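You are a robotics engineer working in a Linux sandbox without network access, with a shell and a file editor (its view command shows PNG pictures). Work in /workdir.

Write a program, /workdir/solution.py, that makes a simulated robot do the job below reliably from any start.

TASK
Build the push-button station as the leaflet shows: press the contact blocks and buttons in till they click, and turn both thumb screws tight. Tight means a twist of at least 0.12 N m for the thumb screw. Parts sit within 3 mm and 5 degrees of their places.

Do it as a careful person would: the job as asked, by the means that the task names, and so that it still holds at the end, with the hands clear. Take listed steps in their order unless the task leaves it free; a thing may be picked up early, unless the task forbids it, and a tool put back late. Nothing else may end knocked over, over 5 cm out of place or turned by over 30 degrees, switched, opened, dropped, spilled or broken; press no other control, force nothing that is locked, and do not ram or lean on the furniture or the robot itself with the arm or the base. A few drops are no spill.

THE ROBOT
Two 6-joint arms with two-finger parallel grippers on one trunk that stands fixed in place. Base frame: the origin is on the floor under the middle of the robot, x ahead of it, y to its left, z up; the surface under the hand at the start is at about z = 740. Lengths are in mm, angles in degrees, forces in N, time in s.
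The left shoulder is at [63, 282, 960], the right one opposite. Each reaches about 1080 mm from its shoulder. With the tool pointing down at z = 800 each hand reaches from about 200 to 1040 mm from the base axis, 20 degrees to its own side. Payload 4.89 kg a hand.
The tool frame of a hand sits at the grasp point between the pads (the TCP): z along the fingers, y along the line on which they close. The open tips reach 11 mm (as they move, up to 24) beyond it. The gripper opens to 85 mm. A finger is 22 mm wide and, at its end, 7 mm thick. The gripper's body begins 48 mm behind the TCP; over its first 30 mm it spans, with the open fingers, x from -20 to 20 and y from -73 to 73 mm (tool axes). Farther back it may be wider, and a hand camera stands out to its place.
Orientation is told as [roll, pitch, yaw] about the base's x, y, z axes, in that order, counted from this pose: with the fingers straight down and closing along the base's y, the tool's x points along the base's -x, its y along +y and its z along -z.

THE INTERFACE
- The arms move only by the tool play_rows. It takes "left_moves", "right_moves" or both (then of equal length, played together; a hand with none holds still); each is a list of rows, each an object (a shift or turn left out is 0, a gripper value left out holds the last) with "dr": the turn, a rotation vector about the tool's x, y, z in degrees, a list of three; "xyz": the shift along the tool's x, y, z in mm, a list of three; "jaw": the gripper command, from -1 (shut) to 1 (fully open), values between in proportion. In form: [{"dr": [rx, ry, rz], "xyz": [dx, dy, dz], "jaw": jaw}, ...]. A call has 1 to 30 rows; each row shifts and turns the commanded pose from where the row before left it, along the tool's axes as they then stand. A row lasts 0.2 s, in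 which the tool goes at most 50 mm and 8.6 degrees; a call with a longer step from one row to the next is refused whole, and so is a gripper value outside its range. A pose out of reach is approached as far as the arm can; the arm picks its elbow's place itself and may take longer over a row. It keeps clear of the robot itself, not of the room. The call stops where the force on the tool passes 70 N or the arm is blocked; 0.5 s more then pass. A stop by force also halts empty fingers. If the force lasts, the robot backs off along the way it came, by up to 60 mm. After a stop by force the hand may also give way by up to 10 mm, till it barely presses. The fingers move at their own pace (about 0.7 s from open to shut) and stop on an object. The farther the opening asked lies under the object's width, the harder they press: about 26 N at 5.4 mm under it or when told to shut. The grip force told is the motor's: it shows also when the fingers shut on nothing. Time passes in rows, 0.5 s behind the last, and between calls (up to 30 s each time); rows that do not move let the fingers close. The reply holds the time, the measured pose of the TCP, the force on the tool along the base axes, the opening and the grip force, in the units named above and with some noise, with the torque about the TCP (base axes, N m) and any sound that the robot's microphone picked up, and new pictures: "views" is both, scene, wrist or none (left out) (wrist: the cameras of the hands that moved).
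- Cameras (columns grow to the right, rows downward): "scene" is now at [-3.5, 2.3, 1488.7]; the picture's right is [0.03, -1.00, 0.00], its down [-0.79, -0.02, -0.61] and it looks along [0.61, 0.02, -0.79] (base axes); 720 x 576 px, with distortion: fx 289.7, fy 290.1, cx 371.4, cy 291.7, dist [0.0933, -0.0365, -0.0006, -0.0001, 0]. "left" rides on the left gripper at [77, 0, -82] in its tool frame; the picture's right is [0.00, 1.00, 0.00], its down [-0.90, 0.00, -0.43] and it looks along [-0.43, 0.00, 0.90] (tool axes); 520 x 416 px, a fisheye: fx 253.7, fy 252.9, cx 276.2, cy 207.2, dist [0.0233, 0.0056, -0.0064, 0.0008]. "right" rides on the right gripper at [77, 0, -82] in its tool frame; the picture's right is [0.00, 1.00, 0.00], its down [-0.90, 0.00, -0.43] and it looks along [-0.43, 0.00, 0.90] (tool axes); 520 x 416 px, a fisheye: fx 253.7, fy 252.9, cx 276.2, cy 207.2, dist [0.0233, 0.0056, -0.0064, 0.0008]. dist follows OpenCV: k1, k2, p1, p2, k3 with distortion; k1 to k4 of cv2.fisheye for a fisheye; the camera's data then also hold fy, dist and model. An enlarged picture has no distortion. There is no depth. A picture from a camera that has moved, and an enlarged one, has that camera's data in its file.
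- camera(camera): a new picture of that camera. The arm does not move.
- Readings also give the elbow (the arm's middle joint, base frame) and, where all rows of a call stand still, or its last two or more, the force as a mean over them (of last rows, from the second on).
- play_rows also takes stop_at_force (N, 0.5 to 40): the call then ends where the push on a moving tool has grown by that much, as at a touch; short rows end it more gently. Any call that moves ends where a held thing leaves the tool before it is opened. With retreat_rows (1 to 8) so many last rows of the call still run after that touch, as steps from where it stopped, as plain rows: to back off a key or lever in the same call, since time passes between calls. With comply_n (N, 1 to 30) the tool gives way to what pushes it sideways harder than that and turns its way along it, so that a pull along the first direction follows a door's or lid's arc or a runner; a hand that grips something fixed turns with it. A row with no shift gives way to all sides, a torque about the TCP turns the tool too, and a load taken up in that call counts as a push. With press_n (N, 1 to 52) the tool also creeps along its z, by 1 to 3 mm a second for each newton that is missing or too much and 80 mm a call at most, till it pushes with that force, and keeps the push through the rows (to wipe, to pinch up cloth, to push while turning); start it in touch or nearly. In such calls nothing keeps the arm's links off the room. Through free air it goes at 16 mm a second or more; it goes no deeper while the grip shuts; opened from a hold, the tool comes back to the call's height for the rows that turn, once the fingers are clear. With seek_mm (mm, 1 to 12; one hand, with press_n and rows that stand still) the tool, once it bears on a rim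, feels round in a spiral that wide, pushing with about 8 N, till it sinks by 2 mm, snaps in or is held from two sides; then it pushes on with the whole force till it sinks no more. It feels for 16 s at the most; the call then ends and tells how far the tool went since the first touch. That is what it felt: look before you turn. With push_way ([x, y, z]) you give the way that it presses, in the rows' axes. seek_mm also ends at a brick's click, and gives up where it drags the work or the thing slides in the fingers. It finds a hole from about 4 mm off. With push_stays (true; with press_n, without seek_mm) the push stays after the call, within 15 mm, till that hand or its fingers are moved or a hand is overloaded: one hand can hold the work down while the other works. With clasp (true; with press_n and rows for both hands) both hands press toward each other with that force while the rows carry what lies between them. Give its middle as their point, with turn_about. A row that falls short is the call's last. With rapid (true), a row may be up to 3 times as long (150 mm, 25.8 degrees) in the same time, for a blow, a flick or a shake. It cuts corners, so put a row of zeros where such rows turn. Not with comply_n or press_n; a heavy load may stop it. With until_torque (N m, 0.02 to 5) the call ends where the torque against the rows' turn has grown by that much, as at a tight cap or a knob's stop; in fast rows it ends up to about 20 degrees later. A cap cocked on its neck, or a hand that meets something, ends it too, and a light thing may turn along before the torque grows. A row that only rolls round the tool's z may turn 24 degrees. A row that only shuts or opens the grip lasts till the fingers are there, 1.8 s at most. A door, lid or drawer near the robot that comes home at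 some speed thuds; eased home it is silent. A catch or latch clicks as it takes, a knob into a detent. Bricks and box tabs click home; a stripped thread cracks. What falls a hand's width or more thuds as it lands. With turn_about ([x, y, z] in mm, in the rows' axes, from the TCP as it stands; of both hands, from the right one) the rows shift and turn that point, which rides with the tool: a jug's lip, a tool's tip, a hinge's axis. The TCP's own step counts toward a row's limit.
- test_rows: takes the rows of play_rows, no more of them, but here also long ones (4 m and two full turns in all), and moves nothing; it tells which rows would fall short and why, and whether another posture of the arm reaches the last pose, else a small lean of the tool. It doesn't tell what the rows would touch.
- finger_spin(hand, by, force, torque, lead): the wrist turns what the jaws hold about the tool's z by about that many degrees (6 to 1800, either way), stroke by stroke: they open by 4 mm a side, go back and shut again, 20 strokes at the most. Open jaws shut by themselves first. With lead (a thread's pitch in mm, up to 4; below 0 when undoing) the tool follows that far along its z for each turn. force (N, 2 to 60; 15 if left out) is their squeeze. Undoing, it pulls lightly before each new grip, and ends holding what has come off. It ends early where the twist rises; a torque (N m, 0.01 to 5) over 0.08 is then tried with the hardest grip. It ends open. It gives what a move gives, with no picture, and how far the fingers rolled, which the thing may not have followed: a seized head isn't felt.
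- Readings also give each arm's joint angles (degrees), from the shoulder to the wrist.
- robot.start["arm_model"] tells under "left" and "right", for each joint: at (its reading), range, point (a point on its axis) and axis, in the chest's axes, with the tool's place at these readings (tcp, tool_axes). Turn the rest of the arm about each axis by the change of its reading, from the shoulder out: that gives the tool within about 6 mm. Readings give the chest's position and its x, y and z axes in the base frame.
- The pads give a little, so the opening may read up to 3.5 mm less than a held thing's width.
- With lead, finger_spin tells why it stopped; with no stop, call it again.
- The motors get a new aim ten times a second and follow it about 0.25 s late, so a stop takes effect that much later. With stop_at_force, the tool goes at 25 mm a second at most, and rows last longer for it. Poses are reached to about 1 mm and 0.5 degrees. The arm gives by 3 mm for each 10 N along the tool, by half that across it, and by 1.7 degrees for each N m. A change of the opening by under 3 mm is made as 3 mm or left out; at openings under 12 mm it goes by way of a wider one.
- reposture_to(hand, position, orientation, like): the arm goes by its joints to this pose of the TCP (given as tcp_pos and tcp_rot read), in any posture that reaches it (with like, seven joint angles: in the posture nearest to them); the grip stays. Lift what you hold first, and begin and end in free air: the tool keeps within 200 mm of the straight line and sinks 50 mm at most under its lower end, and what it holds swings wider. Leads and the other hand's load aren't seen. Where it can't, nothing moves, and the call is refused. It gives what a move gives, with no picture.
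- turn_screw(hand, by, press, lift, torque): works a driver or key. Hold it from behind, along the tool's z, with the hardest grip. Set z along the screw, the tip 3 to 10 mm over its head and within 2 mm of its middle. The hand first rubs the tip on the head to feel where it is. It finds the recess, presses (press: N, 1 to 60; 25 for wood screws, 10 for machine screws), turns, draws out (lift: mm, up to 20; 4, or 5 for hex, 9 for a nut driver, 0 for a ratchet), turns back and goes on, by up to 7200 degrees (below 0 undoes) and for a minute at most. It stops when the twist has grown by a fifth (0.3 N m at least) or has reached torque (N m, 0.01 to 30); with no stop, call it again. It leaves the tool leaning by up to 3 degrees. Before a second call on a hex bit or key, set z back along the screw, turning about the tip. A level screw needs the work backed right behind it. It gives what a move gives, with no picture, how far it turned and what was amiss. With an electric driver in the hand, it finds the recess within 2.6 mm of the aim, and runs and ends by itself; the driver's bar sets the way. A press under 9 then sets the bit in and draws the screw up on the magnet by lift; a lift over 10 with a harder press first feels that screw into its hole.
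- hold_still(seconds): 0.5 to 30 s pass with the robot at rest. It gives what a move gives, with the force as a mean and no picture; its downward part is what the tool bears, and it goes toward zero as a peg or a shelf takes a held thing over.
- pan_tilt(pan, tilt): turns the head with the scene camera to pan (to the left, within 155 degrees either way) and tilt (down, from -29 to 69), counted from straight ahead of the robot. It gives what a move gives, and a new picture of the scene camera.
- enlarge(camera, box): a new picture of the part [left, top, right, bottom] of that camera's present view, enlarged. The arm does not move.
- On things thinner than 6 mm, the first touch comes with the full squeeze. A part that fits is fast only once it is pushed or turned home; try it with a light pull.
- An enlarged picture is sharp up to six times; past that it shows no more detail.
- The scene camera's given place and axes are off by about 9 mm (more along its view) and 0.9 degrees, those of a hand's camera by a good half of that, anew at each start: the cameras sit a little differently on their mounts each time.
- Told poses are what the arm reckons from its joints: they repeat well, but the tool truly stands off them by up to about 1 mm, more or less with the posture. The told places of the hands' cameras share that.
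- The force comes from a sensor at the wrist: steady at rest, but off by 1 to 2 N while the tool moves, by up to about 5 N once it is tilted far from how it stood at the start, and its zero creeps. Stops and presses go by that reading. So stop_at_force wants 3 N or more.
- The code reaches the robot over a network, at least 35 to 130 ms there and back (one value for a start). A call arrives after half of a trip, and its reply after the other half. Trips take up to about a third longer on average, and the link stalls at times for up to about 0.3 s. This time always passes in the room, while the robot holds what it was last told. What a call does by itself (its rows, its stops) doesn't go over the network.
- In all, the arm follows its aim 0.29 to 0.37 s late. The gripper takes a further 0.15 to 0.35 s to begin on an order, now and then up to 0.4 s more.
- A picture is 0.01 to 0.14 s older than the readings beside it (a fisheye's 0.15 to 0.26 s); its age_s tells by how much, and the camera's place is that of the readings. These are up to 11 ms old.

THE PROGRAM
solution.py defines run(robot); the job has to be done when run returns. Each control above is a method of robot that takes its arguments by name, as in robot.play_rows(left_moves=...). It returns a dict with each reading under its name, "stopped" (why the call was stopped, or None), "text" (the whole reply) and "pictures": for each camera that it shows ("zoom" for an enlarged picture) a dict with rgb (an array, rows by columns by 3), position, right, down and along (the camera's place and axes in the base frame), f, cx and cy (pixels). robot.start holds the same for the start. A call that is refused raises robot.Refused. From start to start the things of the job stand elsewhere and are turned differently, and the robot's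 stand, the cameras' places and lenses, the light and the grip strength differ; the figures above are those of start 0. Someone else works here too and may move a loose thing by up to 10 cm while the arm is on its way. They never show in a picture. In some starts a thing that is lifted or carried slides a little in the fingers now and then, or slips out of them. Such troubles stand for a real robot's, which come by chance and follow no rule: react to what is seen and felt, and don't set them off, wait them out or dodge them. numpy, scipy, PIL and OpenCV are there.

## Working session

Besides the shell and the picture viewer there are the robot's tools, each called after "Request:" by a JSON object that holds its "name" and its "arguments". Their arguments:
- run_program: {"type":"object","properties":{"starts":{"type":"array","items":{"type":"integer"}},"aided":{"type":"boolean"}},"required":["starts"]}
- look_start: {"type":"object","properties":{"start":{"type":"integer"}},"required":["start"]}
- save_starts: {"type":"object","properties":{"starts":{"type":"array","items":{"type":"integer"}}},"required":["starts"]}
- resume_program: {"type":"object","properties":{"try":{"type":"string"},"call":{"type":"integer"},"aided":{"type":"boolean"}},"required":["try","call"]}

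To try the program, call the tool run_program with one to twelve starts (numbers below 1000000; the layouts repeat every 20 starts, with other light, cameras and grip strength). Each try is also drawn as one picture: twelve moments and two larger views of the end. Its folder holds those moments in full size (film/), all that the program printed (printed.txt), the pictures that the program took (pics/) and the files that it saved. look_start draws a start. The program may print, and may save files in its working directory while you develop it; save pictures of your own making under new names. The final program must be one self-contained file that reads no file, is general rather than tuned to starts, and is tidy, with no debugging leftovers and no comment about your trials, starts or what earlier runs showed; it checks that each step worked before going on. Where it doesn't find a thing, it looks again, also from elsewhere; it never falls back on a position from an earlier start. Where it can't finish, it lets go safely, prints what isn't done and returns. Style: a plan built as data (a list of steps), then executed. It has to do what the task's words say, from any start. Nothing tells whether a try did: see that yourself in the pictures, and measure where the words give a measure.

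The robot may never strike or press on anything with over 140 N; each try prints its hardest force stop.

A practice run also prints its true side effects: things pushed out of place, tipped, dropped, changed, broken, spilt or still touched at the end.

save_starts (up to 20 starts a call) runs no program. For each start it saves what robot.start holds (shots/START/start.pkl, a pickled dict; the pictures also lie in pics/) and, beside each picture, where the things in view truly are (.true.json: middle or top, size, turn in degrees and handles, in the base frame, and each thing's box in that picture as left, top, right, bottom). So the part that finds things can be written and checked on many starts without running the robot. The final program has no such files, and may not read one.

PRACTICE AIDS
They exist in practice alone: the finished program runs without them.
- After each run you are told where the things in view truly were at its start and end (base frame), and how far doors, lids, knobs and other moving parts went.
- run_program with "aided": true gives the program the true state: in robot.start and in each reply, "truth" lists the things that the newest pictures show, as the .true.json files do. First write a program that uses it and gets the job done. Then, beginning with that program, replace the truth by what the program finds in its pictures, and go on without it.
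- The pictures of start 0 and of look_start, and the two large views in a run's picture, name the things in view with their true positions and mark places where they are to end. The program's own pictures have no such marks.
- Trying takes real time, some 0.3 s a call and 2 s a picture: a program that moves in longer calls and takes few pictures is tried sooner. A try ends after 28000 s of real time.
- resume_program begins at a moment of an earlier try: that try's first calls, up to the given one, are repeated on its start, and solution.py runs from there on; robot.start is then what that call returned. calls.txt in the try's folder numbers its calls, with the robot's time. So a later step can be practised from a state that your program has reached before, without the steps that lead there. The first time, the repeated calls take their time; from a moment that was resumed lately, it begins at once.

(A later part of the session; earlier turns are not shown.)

```bash
cd /workdir; ls dev runs | head -120; wc -l dev/p*.py solution.py; cat dev/build.sh
```

```text
dev:
L.sh
P_base.pkl
build.sh
bundle.py
devutil.py
drops.py
e1.py
e2.py
e3.py
explib.py
hook.py
lib.py
measure1.py
measure2.py
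measure3.py
measure4.py
mont.py
old019
p1_vision.py
p2_parts.py
p3_robot.py
p4_bench.py
p5_job.py
show.py
sub.py
t1.py
t2.py
t3.py
t4.py
t5.py
x_att.py
x_short.py

runs:
002_start0
003_start0
004_start0
005_start0
006_start0
007_start1
007_start15
007_start2
007_start3
007_start4
007_start8
008_start0
009_start0
010_start0
011_start0
012_start0
013_start0
014_start0
015_start0
016_start0
017_start0
018_start0
019_start1
019_start2
019_start3
019_start6
020_start0
020_start14
020_start6
020_start7
021_start10
021_start11
021_start12
021_start13
021_start15
021_start16
021_start17
021_start4
021_start5
021_start6
021_start8
021_start9
   352 dev/p1_vision.py
   363 dev/p2_parts.py
   273 dev/p3_robot.py
   346 dev/p4_bench.py
   257 dev/p5_job.py
  1677 solution.py
  3268 total
#!/bin/bash
# build.sh [final|extra files]
cd /workdir/dev
if [ "$1" = final ]; then cat p[0-9]_*.py > ../solution.py; else cat p[0-9]_*.py hook.py "$@" > ../solution.py; fi
cd .. && python3 -c "import solution" && wc -l solution.py
```

```bash
cd /workdir; cat dev/p1_vision.py
```

```text
"""Builds the push-button station: contact blocks, lid, thumb screws, buttons.

The scene camera finds the parts, a hand camera measures them by fitting their outlines, and every
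part is lined up in a picture that shows it together with its place. Units: mm, degrees, N.
"""
import copy
import functools
import itertools
from collections import Counter, namedtuple

import cv2
import numpy as np
from scipy import ndimage
from scipy.optimize import least_squares
from scipy.spatial import ConvexHull, cKDTree
from scipy.spatial.distance import cdist
from scipy.spatial.transform import Rotation

# ---------------------------------------------------------------- geometry

TABLE = 740.0
X, Y, Z = np.eye(3)
FINGERS_DOWN = np.diag([-1.0, 1.0, -1.0])


def turn(vector):
    return Rotation.from_rotvec(np.array(vector, float), degrees=True).as_matrix()


def turn_of(matrix):
    return Rotation.from_matrix(matrix).as_rotvec(degrees=True)


def turn_between(start, end):
    """The shortest turn, as a vector in degrees, that takes one direction to the other."""
    axis = np.cross(start, end)
    return axis / max(length(axis), 1e-9) * np.degrees(np.arctan2(length(axis), np.dot(start, end)))


def wrap(angle, period=360.0):
    return (angle + period / 2) % period - period / 2


def bearing(vector):
    return float(np.degrees(np.arctan2(vector[1], vector[0])))


def length(vector):
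    return float(np.linalg.norm(vector))


class Pose:
    """A place p and axes R (columns). pose @ other chains poses; pose(points) maps points."""

    def __init__(self, p=(0, 0, 0), R=None):
        self.p = np.array(p, float)
        self.R = np.eye(3) if R is None else np.array(R, float)

    def __call__(self, points):
        return np.asarray(points, float) @ self.R.T + self.p

    def __matmul__(self, other):
        return Pose(self(other.p), self.R @ other.R)

    def inverse(self):
        return Pose(-self.R.T @ self.p, self.R.T)

    def shifted(self, by):
        return Pose(self.p + by, self.R)

    @property
    def yaw(self):
        """Heading of the pose, read from its y axis, which stays level in all poses used here."""
        return float(wrap(bearing(self.R[:, 1]) - 90))


def level(x, y, z, yaw=0.0):
    return Pose((x, y, z), turn(Z * yaw))


def tool_axes(yaw, tilt=0.0):
    """Fingers down, then tilted about their closing line (above 0 lifts the camera) and turned."""
    return turn(Z * yaw) @ turn(Y * tilt) @ FINGERS_DOWN


# ---------------------------------------------------------------- shapes

class Solid:
    """A convex piece of a shape, a flat mark or a bore.

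    Its outline is looked for if it has a colour. If it hides, it covers what lies behind it.
    """

    def __init__(self, colour, points, hides=True, bore=False):
        self.colour, self.points, self.bore = colour, np.array(points, float), bore
        self.bulky = not bore and np.linalg.matrix_rank(self.points - self.points[0], tol=1e-6) == 3
        self.hides = hides and self.bulky
        self.planes = np.unique(ConvexHull(self.points).equations.round(5), axis=0) if self.bulky else np.empty((0, 4))

    def at(self, pose):
        moved, normals = copy.copy(self), self.planes[:, :3] @ pose.R.T
        moved.points, moved.planes = pose(self.points), np.column_stack([normals, self.planes[:, 3] - normals @ pose.p])
        return moved

    def distance(self, points):
        """About how far points lie outside the solid (below 0: inside)."""
        return (points @ self.planes[:, :3].T + self.planes[:, 3]).max(axis=1)

    def skin(self):
        """Points spread over the surface."""
        low, high = self.points.min(axis=0), self.points.max(axis=0)
        spacing = 6.0 if length(high - low) < 300 else 10.0
        ticks = [np.linspace(a, b, int((b - a) / spacing) + 2) for a, b in zip(low, high)]
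        points = np.array(list(itertools.product(*ticks)))
        return np.vstack([self.points[::2], points[np.abs(self.distance(points) + 1.5) < 2.5]])

    def crossed(self, eye, points, grown, beyond):
        """Which of the sight lines from eye to the points (or on beyond them) pass through the solid."""
        start = self.planes[:, :3] @ eye + self.planes[:, 3] - grown
        rate = (points - eye) @ self.planes[:, :3].T
        when = -start / np.where(np.abs(rate) < 1e-9, 1e-9, rate)
        enter = np.where(rate < 0, when, 0).max(axis=1)
        leave = np.where(rate >= 0, when, np.inf if beyond else 1).min(axis=1)
        return enter < (leave if beyond else np.minimum(leave, 1))


def box(xs, ys, zs):
    return list(itertools.product(xs, ys, zs))


def both(half, middle=0.0):
    return middle - half, middle + half


def drum(*rings, x=0.0, sides=36):
    """Corner points of an upright round body, given as rings of (diameter, height)."""
    angles = np.linspace(0, 2 * np.pi, sides, endpoint=False)
    return [(x + d / 2 * np.cos(a), d / 2 * np.sin(a), z) for d, z in rings for a in angles]


def placed(shape, pose):
    return [solid.at(pose) for solid in shape]


# ---------------------------------------------------------------- pictures

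TABLE_TINT = np.array([1.0, 0.9, 0.72])
EDGE_MIX = {"green": (-1, 1, 0), "red": (1, -1, 0), "blue": (-1, 0, 1), "yellow": (0, 1, -1),
            "grey": (-1, 0, 0.8), "white": (-0.5, 0, 1), "black": (-0.4, -0.4, -0.2)}


def ramp(values, low, high):
    return np.clip((values - low) / (high - low), 0, 1).astype(np.float32)


def sample(image, uv):
    uv = np.asarray(uv)
    return ndimage.map_coordinates(image, [uv[..., 1], uv[..., 0]], order=1, mode="nearest")


def table_tint(rgb):
    """The colour of the table top in a picture that shows much of it."""
    pixels = cv2.blur(rgb, (5, 5))[::3, ::3].reshape(-1, 3).astype(float) + 1
    ratios = pixels / pixels[:, :1]
    near = (np.abs(ratios - TABLE_TINT).max(axis=1) < 0.14) & (pixels[:, 1] > 0.4 * np.median(pixels[:, 1]))
    return np.median(ratios[near], axis=0) if near.mean() > 0.03 else TABLE_TINT


class View:
    """An enlarged picture (no distortion) with its camera's pose: x right, y down, z along."""

    def __init__(self, picture, camera, tint, covers=()):
        self.camera, self.covers = camera, list(covers)
        self.f, self.centre = picture["f"], np.array([picture["cx"], picture["cy"]])
        self.rgb = (picture["rgb"] * (TABLE_TINT / tint)).astype(np.float32)
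        self.size = np.array(self.rgb.shape[1::-1])
        soft = cv2.GaussianBlur(self.rgb, (0, 0), 1.2) / TABLE_TINT.astype(np.float32)
        r, g, b = np.log(soft + 4).transpose(2, 0, 1)
        plain = (np.abs(r - g) < 0.08) & (np.abs(b - g) < 0.1) & (g > np.percentile(g, 80) - 0.9)
        self.light = float(np.exp(np.median(g[plain]) if plain.mean() > 0.02 else np.percentile(g, 85)))
        shade = g - np.log(self.light)
        self.maps = {"green": ramp(g - np.maximum(r, b - 0.15), 0.22, 0.42),
                     "red": ramp(r - g, 0.45, 0.75),
                     "blue": ramp(b - np.maximum(r, g), 0.45, 0.7),
                     "yellow": ramp(np.minimum(r, g) - b, 0.3, 0.6) * (1 - ramp(g - r, 0.15, 0.35))}
        neutral = 1 - np.max(list(self.maps.values()), axis=0)
        self.maps["black"] = neutral * ramp(-shade, 0.6, 1.0)
        self.maps["grey"] = np.maximum(neutral * ramp(b - r, 0.045, 0.13), self.maps["black"])
        self.maps["white"] = self.maps["grey"] - self.maps["black"]
        self.maps["table"] = neutral - self.maps["grey"]
        self.edges = {}

    def edge_image(self, colour):
        if colour not in self.edges:
            mixed = self.rgb @ np.array(EDGE_MIX[colour], np.float32) / self.light
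            self.edges[colour] = cv2.GaussianBlur(mixed, (0, 0), 1.0)
        return self.edges[colour]

    def project(self, points, camera=None):
        camera = camera or self.camera
        local = (np.asarray(points, float) - camera.p) @ camera.R
        return self.centre + self.f * local[..., :2] / np.maximum(local[..., 2:], 1.0)

    def on_level(self, uv, z):
        offset = (np.asarray(uv, float) - self.centre) / self.f
        rays = np.concatenate([offset, np.ones_like(offset[..., :1])], axis=-1) @ self.camera.R.T
        return self.camera.p + rays * (z - self.camera.p[2]) / np.minimum(rays[..., 2:], -0.05)

    def scale(self, point):
        """Pixels to the mm at that point."""
        return self.f / max(float((point - self.camera.p) @ self.camera.R[:, 2]), 1.0)

    def shows(self, uv, margin=0):
        return ((uv >= margin) & (uv <= self.size - 1 - margin)).all(axis=-1)


Outline = namedtuple("Outline", "points normals colours")


def rim(view, solid, spacing):
    """Points along a solid's outline in the picture, with the outward direction at each."""
    if solid.bore:
        lower, upper = np.split(solid.points, 2)
        outward = upper - upper.mean(axis=0)
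        corners = np.where((np.sum(outward * (view.camera.p - upper), axis=1) > 0)[:, None], upper, lower)
    else:
        order = cv2.convexHull(view.project(solid.points).astype(np.float32), returnPoints=False).ravel()
        corners = solid.points[order]
    uv = view.project(corners)
    sides = np.roll(uv, -1, axis=0) - uv
    spans = np.linalg.norm(sides, axis=1) + 1e-9
    ends = np.cumsum(spans)
    count = int(np.clip(ends[-1] / spacing, 12, 400))
    along = (np.arange(count) + 0.5) * ends[-1] / count
    k = np.searchsorted(ends, along)
    share = 1 - (ends[k] - along) / spans[k]
    points = corners[k] + (np.roll(corners, -1, axis=0) - corners)[k] * share[:, None]
    normals = sides[k][:, ::-1] * [1, -1] / spans[k][:, None]
    normals *= np.sign(np.sum(normals * (view.project(points) - uv.mean(axis=0))))
    return points, normals


def outline(view, shape, covers=(), spacing=6.0):
    """The visible stretches of a placed shape's outlines."""
    eye, found = view.camera.p, []
    for solid in shape:
        if not solid.colour:
            continue
        points, normals = rim(view, solid, spacing)
        seen = view.shows(view.project(points), 3)
        for other in shape:
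            if other is solid or not other.bulky or not seen.any():
                continue
            if other.colour == solid.colour and solid.bulky:
                seen &= ~other.crossed(eye, points, 0.1, True)
            elif other.hides:
                seen &= ~other.crossed(eye, points, -0.15, False)
        for other in itertools.chain(view.covers, covers):
            if other.hides and seen.any():
                seen &= ~other.crossed(eye, points, 0.0, False)
        found.append((points[seen], normals[seen], np.full(seen.sum(), solid.colour)))
    return Outline(*(np.concatenate(column) for column in zip(*found)))


def find_edges(view, line, reach):
    """For each outline point the nearby place where its colour ends, and how clear that edge is."""
    uv = view.project(line.points)
    steps = np.arange(-int(reach) - 2, int(reach) + 3)
    across = line.normals[:, ::-1] * [1, -1]
    probes = (uv[:, None, None] + line.normals[:, None, None] * steps[None, :, None, None]
              + across[:, None, None] * np.array([-2.0, 0.0, 2.0])[None, None, :, None])
    profile = np.zeros(probes.shape[:2])
    for colour in set(line.colours):
        chosen = line.colours == colour
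        profile[chosen] = sample(view.edge_image(colour), probes[chosen]).mean(axis=2)
    drop = profile[:, :-2] - profile[:, 2:]
    steps = steps[1:-1]
    peak = (drop[:, 1:-1] >= drop[:, :-2]) & (drop[:, 1:-1] >= drop[:, 2:])
    merit = np.where(peak, drop[:, 1:-1], 0) * np.exp(-0.5 * (steps[1:-1] / reach) ** 2)
    best, rows = merit.argmax(axis=1) + 1, np.arange(len(uv))
    left, top, right = drop[rows, best - 1], drop[rows, best], drop[rows, best + 1]
    shift = steps[best] + np.clip(0.5 * (right - left) / np.maximum(2 * top - left - right, 1e-6), -0.5, 0.5)
    return uv + line.normals * shift[:, None], ramp(top, 0.006, 0.03) * (merit.max(axis=1, initial=0) > 0)


def nudged(pose, change, axes):
    """The pose after a shift (first three) and a turn about its own origin (last three) along these axes."""
    return Pose(pose.p + axes @ change[:3], turn(axes @ change[3:]) @ pose.R)


ON_TABLE = (10, 10, 0, 0, 0, 20)
ON_LEVEL = (10, 10, 1, 0, 0, 20)
NEARLY_LEVEL = (10, 10, 10, 2, 2, 5)
ANYHOW = (10, 10, 10, 20, 20, 20)


def fit(views, shape, pose, free=ON_TABLE, axes=np.eye(3), covers=(), reach=3.0):
    """Moves a shape till its outlines lie on the pictures' edges.

    free tells how far it is expected to shift along and turn about the axes (0: not at all).
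    """
    free = np.array(free, float)
    loose, change = free > 0, np.zeros(6)
    scale = np.mean([view.scale(pose.p) for view in views])
    for span in np.maximum(np.array([1, 1, 0.6, 0.35, 0.2, 0.1]) * reach * scale, 3):
        now = nudged(pose, change, axes)
        lines = [outline(view, placed(shape, now), covers) for view in views]
        edges, clear = zip(*(find_edges(view, line, span) for view, line in zip(views, lines)))
        clear = np.concatenate(clear)
        if len(clear) < 10:
            return pose
        trust = clear * 8 * len(views) / (len(clear) * max(0.25 * scale, 0.5) ** 2)

        def misses(trial):
            move = nudged(pose, trial, axes) @ now.inverse()
            return np.concatenate([np.sum((view.project(move(line.points)) - found) * line.normals, axis=1)
                                   for view, line, found in zip(views, lines, edges)])

        for _ in range(4):
            miss = misses(change)
            slopes = np.column_stack([(misses(change + 0.01 * unit) - miss) / 0.01 for unit in np.eye(6)[loose]])
            weight = trust / (1 + (miss / max(0.25 * span, 0.7)) ** 2) ** 2
            normal = slopes.T @ (slopes * weight[:, None]) + np.diag(free[loose] ** -2)
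            change[loose] -= np.linalg.solve(normal, slopes.T @ (weight * miss) + change[loose] / free[loose] ** 2)
    return nudged(pose, change, axes)


def contrast(view, line, shifts, depths):
    """For each shift, how much of its colour lies just inside the outline and not just outside."""
    uv = view.project(line.points[None] + np.asarray(shifts)[:, None])
    total = np.zeros(len(uv))
    for colour, depth, sign in itertools.product(set(line.colours), depths, (-1, 1)):
        chosen = line.colours == colour
        at = np.clip(np.rint(uv[:, chosen] + sign * depth * line.normals[chosen]), 0, view.size - 1).astype(int)
        total -= sign * view.maps[colour][at[..., 1], at[..., 0]].sum(axis=1)
    return total / (len(depths) * len(line.points))


def search(views, shape, poses, radius, covers=(), step=1.5, ways=(X, Y)):
    """Each pose shifted along the ways by up to radius to where it matches best: (score, pose), best first."""
    ticks = np.arange(-int(radius / step), int(radius / step) + 1) * step
    shifts = np.array([shift for shift in itertools.product(ticks, repeat=len(ways)) if length(shift) <= radius]) @ np.array(ways)
    found = []
    for pose in poses:
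        solids, scores = placed(shape, pose), np.zeros(len(shifts))
        for view in views:
            depth = max(step * view.scale(pose.p), 1.5)
            line = outline(view, solids, covers, spacing=1.7 * depth)
            if len(line.points) >= 10:
                scores += contrast(view, line, shifts, (depth, 2 * depth)) / len(views)
        found.append((float(scores.max()), pose.shifted(shifts[scores.argmax()])))
    return sorted(found, key=lambda match: -match[0])
```

```bash
cd /workdir; cat dev/p2_parts.py
```

```text
# ---------------------------------------------------------------- the parts

FLOOR, RIM, DECK = 4.0, 22.0, 48.0
SEATS = (-63.0, -21.0, 21.0, 63.0)
HOLES = (-102.0, 102.0)
SIDES = (-1, 1)
ROUND = 15

# tips: where the finger tips go, in the part's frame. use: "fit" puts the part in, "pass" leaves its top
# free for the other hand, "lift" only serves to lay it down elsewhere, with its side "down" to the table.
Grip = namedtuple("Grip", "use tips width down")
Sign = namedtuple("Sign", "colour middle size")
SLANT = (X + Z) / np.sqrt(2)


class Kind:
    """A sort of thing.

    shape: its solids, with z up from the middle of its foot.
    period: the turn about z after which it looks the same.
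    leans: the turns from upright in which it can rest on the table, the usual one first.
    grips: the ways to hold it, the one for fitting it first.
    signs: how many of its first solids are big enough to give it away.
    """

    def __init__(self, name, shape, period=360, leans=(Z * 0,), grips=(), signs=1, size=None):
        self.name, self.shape, self.period, self.grips = name, shape, period, grips
        self.signs = [Sign(solid.colour, (solid.points.min(axis=0) + solid.points.max(axis=0)) / 2,
                           np.array(size or np.ptp(solid.points, axis=0)[:2])) for solid in shape[:signs]]
        self.colour, self.middle, (self.size, breadth) = self.signs[0]
        self.oblong = self.size > 1.5 * breadth
        self.skin = np.vstack([solid.skin() for solid in shape if solid.hides])
        self.corners = np.vstack([solid.points for solid in shape])
        self.height = self.corners[:, 2].max()
        self.rests = [Pose(Z * -(self.corners @ turn(lean)[2]).min(), turn(lean)) for lean in leans]


class Thing:
    def __init__(self, kind, pose):
        self.kind, self.pose, self.score, self.seen = kind, pose, 0.0, 0.0

    @property
    def shape(self):
        return placed(self.kind.shape, self.pose)

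    @property
    def skin(self):
        return self.pose(self.kind.skin)

    @property
    def middle(self):
        return self.pose(self.kind.middle)

    def near(self, point, within):
        return np.linalg.norm(self.skin - point, axis=1).min() < within

    def rated(self, views, covers=()):
        """Sets how well the pictures show the thing at its pose (score, up to 1) and along how many mm of outline."""
        scores, self.seen = [], 0.0
        for view in views:
            scale = view.scale(self.middle)
            line = outline(view, self.shape, covers, spacing=max(scale, 2))
            if len(line.points) >= 10:
                scores.append(contrast(view, line, [(0, 0, 0)], (max(scale, 1.5), max(2.5 * scale, 3)))[0])
                self.seen += len(line.points) * max(scale, 2) / scale / len(views)
        self.score = float(sum(scores) / max(len(scores), len(views) - 1, 1))
        return self

    def support(self, benefit=0.0):
        """Of two readings of the same spot, the one that explains more edges has more support."""
        return (self.score + benefit - 0.35) * np.sqrt(self.seen)


def grip(use, point, along, across, width, down=None):
    """Finger tips at the point, the fingers pointing along one axis and closing along the other."""
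    tips = Pose(point, np.column_stack([np.cross(across, along), across, along]))
    return Grip(use, tips, width, along if down is None else down)


def block(colour):
    shape = [Solid(colour, box(both(5.8), both(14.8), (0,)) + box(both(7), both(16), (1.2, 25))),
             Solid("black", box(both(3), both(4), (25, 28)))]
    grips = [grip("fit", (0, 0, 13), -Z, X, 14), grip("pass", (4, 0, 12.5), X, Y, 32),
             grip("pass", (0, 5, 0), -Y, X, 14), grip("lift", (-2, 0, 15), SLANT, Y, 32, down=X),
             grip("lift", (3, 0, 14), X, Z, 27), grip("lift", (0, 0, 13), -Z, Y, 32), grip("lift", (0, 4, 12.5), -Y, X, 14),
             grip("lift", (0, 0, 12), Z, Y, 32, down=SLANT), grip("lift", (0, 0, 12), Z, X, 14)]
    return Kind(colour + " block", shape, 180, (Y * 90, Z * 0, X * 90), grips, size=(27, 27))


BARREL = Solid("black", drum((20, 0), (22, 1), (22, 14)))


def button(colour):
    shape = [Solid(colour, drum((25, 22.5), (25, 31.5), (23, 32.7), (12, 33))), Solid("black", drum((30, 14), (30, 19.5))),
             BARREL, Solid(None, drum((30, 19.5), (30, 21.3))),
             Solid(colour if colour == "white" else None, drum((29, 21.8), (28, 22.5)))]
    grips = [grip("fit", (0, 0, 24), -Z, X, 25), grip("pass", (7, 0, 9), X, Y, 30),
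             grip("lift", (3, 0, 19), SLANT, Y, 30, down=X), grip("lift", (0, 0, 11), Z, Y, 22, down=SLANT)]
    return Kind(colour + " button", shape, ROUND, (Z * 0, Y * 73, Y * 180), grips, signs=2)


def mushroom():
    shape = [Solid("red", drum((34, 28), (40, 30), (40, 37), (36, 41), (22, 43.3), (8, 44))),
             Solid("black", drum((30, 14), (30, 22))), BARREL, Solid(None, drum((18, 22), (18, 28)))]
    grips = [grip("fit", (0, 0, 28), -Z, X, 39.5), grip("pass", (6, 0, 10), X, Y, 30),
             grip("lift", (3, 0, 17), SLANT, Y, 30, down=X), grip("lift", (5, 0, 34), X, Y, 39.5),
             grip("lift", (0, 0, 11), Z, Y, 22, down=SLANT)]
    return Kind("mushroom button", shape, ROUND, (Z * 0, Y * 73, Y * 180), grips, signs=2)


def screw():
    shape = [Solid("black", drum((17.7, 16), (17.7, 30))), Solid("white", drum((3.5, 0), (5, 1), (5, 16), sides=12))]
    grips = [grip("fit", (0, 0, 22.5), -Z, X, 17.7), grip("pass", (4, 0, 2.5), X, Y, 5),
             grip("lift", (0, 0, 21), SLANT, Y, 17.7, down=X), grip("lift", (0, 0, 25), Z, Y, 17.7, down=SLANT)]
    kind = Kind("thumb screw", shape, ROUND, (Z * 0, Y * 90, Y * 180), grips)
    kind.rests[0] = Pose(Z * 4)
    return kind


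def lid():
    shape = [Solid("yellow", box(both(115), both(29), (0, 26)), hides=False),
             Solid(None, box(both(115), both(29), (0, 22)))]
    for x, colour in zip(SEATS, ("green", "blue", "white", "red")):
        shape.append(Solid(colour, box(both(15, x), (-26, -19), (26.01,))))
        shape.append(Solid("grey", drum((22.8, 22.2), (22.8, 26), x=x), bore=True))
    shape += [Solid("grey", drum((6.2, 22.2), (6.2, 26), x=x, sides=16), bore=True) for x in HOLES]
    grips = [grip("fit", (x, 0, 8), -Z, Y, 58) for x in (0, -30, 30)]
    return Kind("lid", shape, grips=grips)


def base():
    shape = [Solid("grey", box(both(115), both(29), (0, RIM)), hides=False),
             Solid("grey", [(-x, y, z + 12) for y, z, x in drum((15, 115), (15, 128), (9, 132), sides=12)])]
    for end, hole in zip(SIDES, HOLES):
        shape += [Solid(None, box(both(115), (26.5 * end, 29 * end), (0, RIM))),
                  Solid("grey", box((94.5 * end, 110 * end), both(12), (FLOOR, 43.4))),
                  Solid("black", drum((5.7, 43.41), x=hole, sides=16))]
        shape += [Solid("grey", box((100.5 * end, 112.7 * end), (15.5 * side, 26 * side), (FLOOR, 29))
                        + box((103.5 * end, 109.7 * end), (18.5 * side, 23 * side), (34,))) for side in SIDES]
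    for x, colour in zip(SEATS, ("green", "green", "green", "red")):
        shape.append(Solid(colour, box(both(6, x), both(14), (FLOOR,))))
        for side in SIDES:
            shape += [Solid(None, box((x + 7.3 * side, x + 10 * side), both(12), (FLOOR - 1, FLOOR + 4))),
                      Solid(None, box(both(5, x), (16.3 * side, 19 * side), (FLOOR - 1, FLOOR + 4)))]
    return Kind("base", shape)


GREEN_BLOCK, RED_BLOCK = block("green"), block("red")
GREEN_BUTTON, BLUE_BUTTON, WHITE_BUTTON = button("green"), button("blue"), button("white")
MUSHROOM, SCREW, LID, BASE = mushroom(), screw(), lid(), base()
STAND = Kind("screw stand", [Solid("white", box(both(45), both(20), (0, 20)))], 180)
LEAFLET = Kind("leaflet", [Solid("white", box(both(210), (0, 2), (0,)) + box(both(210), (135, 137), (265,)))])


def tip_of(opening):
    """How far the finger tips stand beyond the TCP."""
    return float(np.sqrt(57.5 ** 2 - (opening / 2 - 5.7) ** 2) - 33.2)


@functools.lru_cache(maxsize=None)
def fingers(opening):
    """The two fingers in the tool frame."""
    tip, half = tip_of(opening), opening / 2
    shape = []
    for side in SIDES:
        def slab(width, inner, outer, z):
            return box(both(width), (side * inner, side * outer), (z,))
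        shape += [Solid(None, slab(11, half, half + 7.5, tip) + slab(11, half, half + 7.5, tip - 38)),
                  Solid(None, slab(8, half + 7, half + 14, tip - 16) + slab(8, half + 7, half + 14, tip - 38)),
                  Solid(None, slab(19.5, half + 2, half + 14, tip - 38) + slab(19.5, half + 2, half + 32, tip - 51)
                        + slab(19.5, 4, half + 32, -52))]
    return shape


BODY = [Solid(None, box(both(20), both(48), (-48, -78))),
        Solid(None, drum((86, -78), (90, -190), sides=12)),
        Solid(None, drum((125, -190), (125, -310), sides=12)),
        Solid(None, box((20, 98), both(20), (-112, -72)))]


# ---------------------------------------------------------------- finding things

CELL = 3.0
SURE = 0.42
EXPLAINED_BY = {"white": ("white", "grey", "black"), "black": ("grey", "black")}

Area = namedtuple("Area", "cells usable")


def area_between(low, high, edge=None):
    """A grid of table points between two corners; usable are those within the table's edge."""
    cells = np.stack(np.meshgrid(*(np.arange(a, b, CELL) for a, b in zip(low, high)), indexing="ij"), axis=-1)
    usable = np.ones(cells.shape[:2], bool) if edge is None else (cells @ edge[:, :2].T + edge[:, 2]).max(axis=-1) < 0
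    return Area(cells, usable)


def laid_out(view, image, area, height):
    """A map of the picture laid out on the area, as if all it shows lay at this height."""
    uv = view.project(np.dstack([area.cells, np.full(area.usable.shape, TABLE + height)])).astype(np.float32)
    return cv2.remap(image, uv, None, cv2.INTER_LINEAR, borderMode=cv2.BORDER_CONSTANT) * area.usable


def paint(mask, view, solid, margin, value=1):
    """Sets a solid's silhouette and a margin round it, or wipes the silhouette out."""
    hull = cv2.convexHull(np.clip(view.project(solid.points), -1e4, 1e4).astype(np.int32))
    if value:
        cv2.polylines(mask, [hull], True, 1, min(1 + 2 * int(margin * view.scale(solid.points[0])), 99))
    cv2.fillConvexPoly(mask, hull, value)


def silhouette(view, solids, margin):
    mask = np.zeros(view.size[::-1], np.uint8)
    for solid in solids:
        paint(mask, view, solid, margin)
    return mask


def unexplained(view, colour, known, margin, rest=0.0):
    """Where the picture shows a colour; where known things account for it, only this rest of it."""
    mask = np.zeros(view.size[::-1], np.uint8)
    for thing in known:
        for solid in sorted(thing.shape, key=lambda solid: solid.points[:, 2].max()):
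            if thing.kind is LEAFLET or solid.bore or solid.colour in EXPLAINED_BY.get(colour, (colour,)):
                paint(mask, view, solid, margin)
            elif solid.colour == LID.colour:
                paint(mask, view, solid, margin, 0)
    return view.maps[colour] * (1 - (1 - rest) * mask) * (1 - silhouette(view, view.covers, 3))


def patches(view, kind, sign, area, known, count):
    """Up to count places, as (point, heading), that show a patch of the sign's colour and size."""
    height, half = kind.rests[0](sign.middle)[2], sign.size / 2
    plan = laid_out(view, unexplained(view, sign.colour, known, 3), area, height)
    ticks = np.arange(-int(length(half) / CELL) - 6, int(length(half) / CELL) + 7) * CELL
    offsets = np.stack(np.meshgrid(ticks, ticks, indexing="ij"), axis=-1)
    yaws, answers = np.arange(0, 180 if kind.oblong else 1, 6), []
    for yaw in yaws:
        outside = (np.abs(offsets @ turn(Z * yaw)[:2, :2]) - half).max(axis=-1)
        inner, ring = outside < 0, (outside > 6) & (outside < 15)
        kernel = (inner / inner.sum() - ring / ring.sum()).astype(np.float32)
        answers.append(cv2.filter2D(plan, -1, kernel, borderType=cv2.BORDER_CONSTANT))
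    best, found = np.max(answers, axis=0), []
    while len(found) < count and best.max() > 0.14:
        cell = np.unravel_index(best.argmax(), best.shape)
        found.append((np.append(area.cells[cell], TABLE + height), yaws[np.argmax([a[cell] for a in answers])]))
        best[np.linalg.norm(area.cells - area.cells[cell], axis=-1) < 1.5 * half[1] + 8] = 0
    return found


def refitted(views, thing, covers=(), free=ON_TABLE, reach=3.0):
    centring = Pose(-thing.kind.middle)
    found = fit(views, placed(thing.kind.shape, centring), Pose(thing.middle, thing.pose.R), free, covers=covers, reach=reach)
    return Thing(thing.kind, found @ centring).rated(views, covers)


def identify(view, kind, sign, point, yaw, covers):
    """The way to rest on the table that best matches a patch; the kind's usual one wins a close call."""
    pixel, matches = view.project(point), []
    for number, rest in enumerate(kind.rests):
        if kind.oblong:
            yaws = [yaw + half + off for half in range(0, kind.period, 180) for off in (-3, 0, 3)]
        else:
            yaws = range(0, kind.period if abs(rest.R[2, 2]) > 0.99 else 360, 15)
        middle = view.on_level(pixel, TABLE + rest(sign.middle)[2])
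        poses = [Pose(middle, turn(Z * angle) @ rest.R) @ Pose(-sign.middle) for angle in yaws]
        benefit = 0 if number else 0.15 / max(view.scale(point), 1)
        matches += [(score + benefit, benefit, pose)
                    for score, pose in search([view], kind.shape, poses, 9 if kind.oblong else 6, covers)[:3]]
    best = max(match[0] for match in matches)
    things = [(refitted([view], Thing(kind, pose), covers), benefit) for score, benefit, pose in matches if score >= best - 0.2]
    return max(things, key=lambda entry: entry[0].support(entry[1]))[0]


def covers_near(things, point, within=45.0):
    return [solid for thing in things if thing.near(point, within) for solid in thing.shape if solid.hides]


def find(view, wanted, area, known=(), covers=(), doubts=()):
    """The things that rest on the table within the area, beside those known. wanted tells how many of each kind.

    doubts are things that were looked for closely in vain; a match there has to be very good.
    """
    wanted, found = Counter(wanted), []

    def merit(thing):
        return thing.score - 0.3 * sum(doubt.kind is thing.kind and length(doubt.middle - thing.middle) < 20 for doubt in doubts)

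    for number, kind in itertools.product(range(2), list(wanted)):
        if not wanted[kind] or number >= len(kind.signs):
            continue
        rivals = [kind] if number else [other for other in wanted if (other.colour, other.oblong) == (kind.colour, kind.oblong)]
        others, options = [*known, *found], []
        count = sum(wanted[rival] for rival in rivals) + 1 + 2 * number + len(doubts)
        for point, yaw in patches(view, kind, kind.signs[number], area, others, count):
            near = [*covers, *covers_near(others, point)]
            options.append(max((identify(view, rival, rival.signs[number], point, yaw, near) for rival in rivals), key=merit))
        for thing in sorted(options, key=merit, reverse=True):
            if merit(thing) > SURE and wanted[thing.kind] and all(length(thing.middle - other.middle) > 15 for other in found):
                wanted[thing.kind] -= 1
                found.append(thing)
    return found


def clumps(views, kind, sign, point, radius, known):
    """Up to two places in space, as (point, long axis), where all views show the sign's colour."""
    ticks = np.arange(-radius, radius + 1, 4.0)
    grid = np.stack(np.meshgrid(point[0] + ticks, point[1] + ticks, TABLE + np.arange(4, 90, 4.0), indexing="ij"), axis=-1)
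    votes, found = np.ones(grid.shape[:3]), []
    for view in views:
        uv = view.project(grid)
        blurred = cv2.GaussianBlur(unexplained(view, sign.colour, known, 1, rest=0.25), (0, 0), 4 * view.scale(point))
        votes *= (0.03 + sample(blurred, uv) * view.shows(uv)) ** (1 / len(views))
    while len(found) < 2 and votes.max() > 0.3:
        labels, _ = ndimage.label(votes > 0.6 * votes.max())
        points = grid[labels > 0 if kind.oblong else labels == labels.flat[votes.argmax()]]
        middle = points.mean(axis=0)
        found.append((middle, np.linalg.svd(points - middle, full_matrices=False)[2][0]))
        votes[labels == labels.flat[votes.argmax()]] = 0
        votes[np.linalg.norm((grid - middle)[..., :2], axis=-1) < kind.size * 0.8] = 0
    return found


def attitudes(kind, axis):
    """Axes that cover the ways in which a thing can lie; an oblong one lies along the given axis."""
    if kind.oblong:
        return [turn(Z * (bearing(axis) + half + yaw)) @ turn(Y * pitch) @ turn(X * roll) for half in (0, 180)
                for yaw in (-3, 3) for pitch in (-12, -6, 0, 6, 12) for roll in range(-48, 49, 12)]
    return [turn(Z * yaw) @ turn(Y * tilt) @ turn(Z * spin) for tilt in range(0, 181, 18)
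            for yaw in np.linspace(0, 360, 1 + int(19 * np.sin(np.radians(tilt))), endpoint=False)
            for spin in range(0, kind.period, 20)]


def find_anyhow(views, kind, point, radius, known, likely=()):
    """A thing of this kind near the point, however it lies and on whatever; None if there is none.

    The likely poses and those at rest on the table win a close call.
    """
    def settled(thing, *rounds):
        covers = covers_near(known, thing.middle, kind.size / 2 + 30)
        for free, reach in rounds:
            thing = refitted(views, thing, covers, free, reach)
        return thing

    def possible(thing):
        points = np.vstack([thing.shape[0].points, thing.middle])
        deepest = min([solid.distance(points).min() for solid in covers_near(known, thing.middle)], default=0)
        return thing.score > SURE and min(deepest, thing.pose(kind.corners)[:, 2].min() - TABLE) > -5

    area = area_between(point[:2] - radius, point[:2] + radius)
    matches = [(settled(thing, (ON_TABLE, 3)), 0.06) for view in views for thing in find(view, [kind], area, known)]
    matches += [(settled(Thing(kind, pose), (NEARLY_LEVEL, 4), (NEARLY_LEVEL, 2)), 0.06) for pose in likely]
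    step = 4 if kind.oblong else 2.5
    for sign in kind.signs:
        for middle, axis in clumps(views, kind, sign, point, radius, known):
            poses = [Pose(middle, axes) @ Pose(-sign.middle) for axes in attitudes(kind, axis)]
            poses = [pose for _, pose in search(views, kind.shape, poses, 3 * step, (), step, (X, Y, Z))[:60]]
            covers = covers_near(known, middle, kind.size / 2 + 30)
            matches += [(settled(Thing(kind, pose), (ANYHOW, 1.5 * step), (ANYHOW, 2)), 0)
                        for _, pose in search(views, kind.shape, poses, 2 * step, covers, step, (X, Y, Z))[:8]]
    matches = [(thing.support(benefit), thing) for thing, benefit in matches if possible(thing)]
    return max(matches, key=lambda entry: entry[0], default=(0, None))[1]
```

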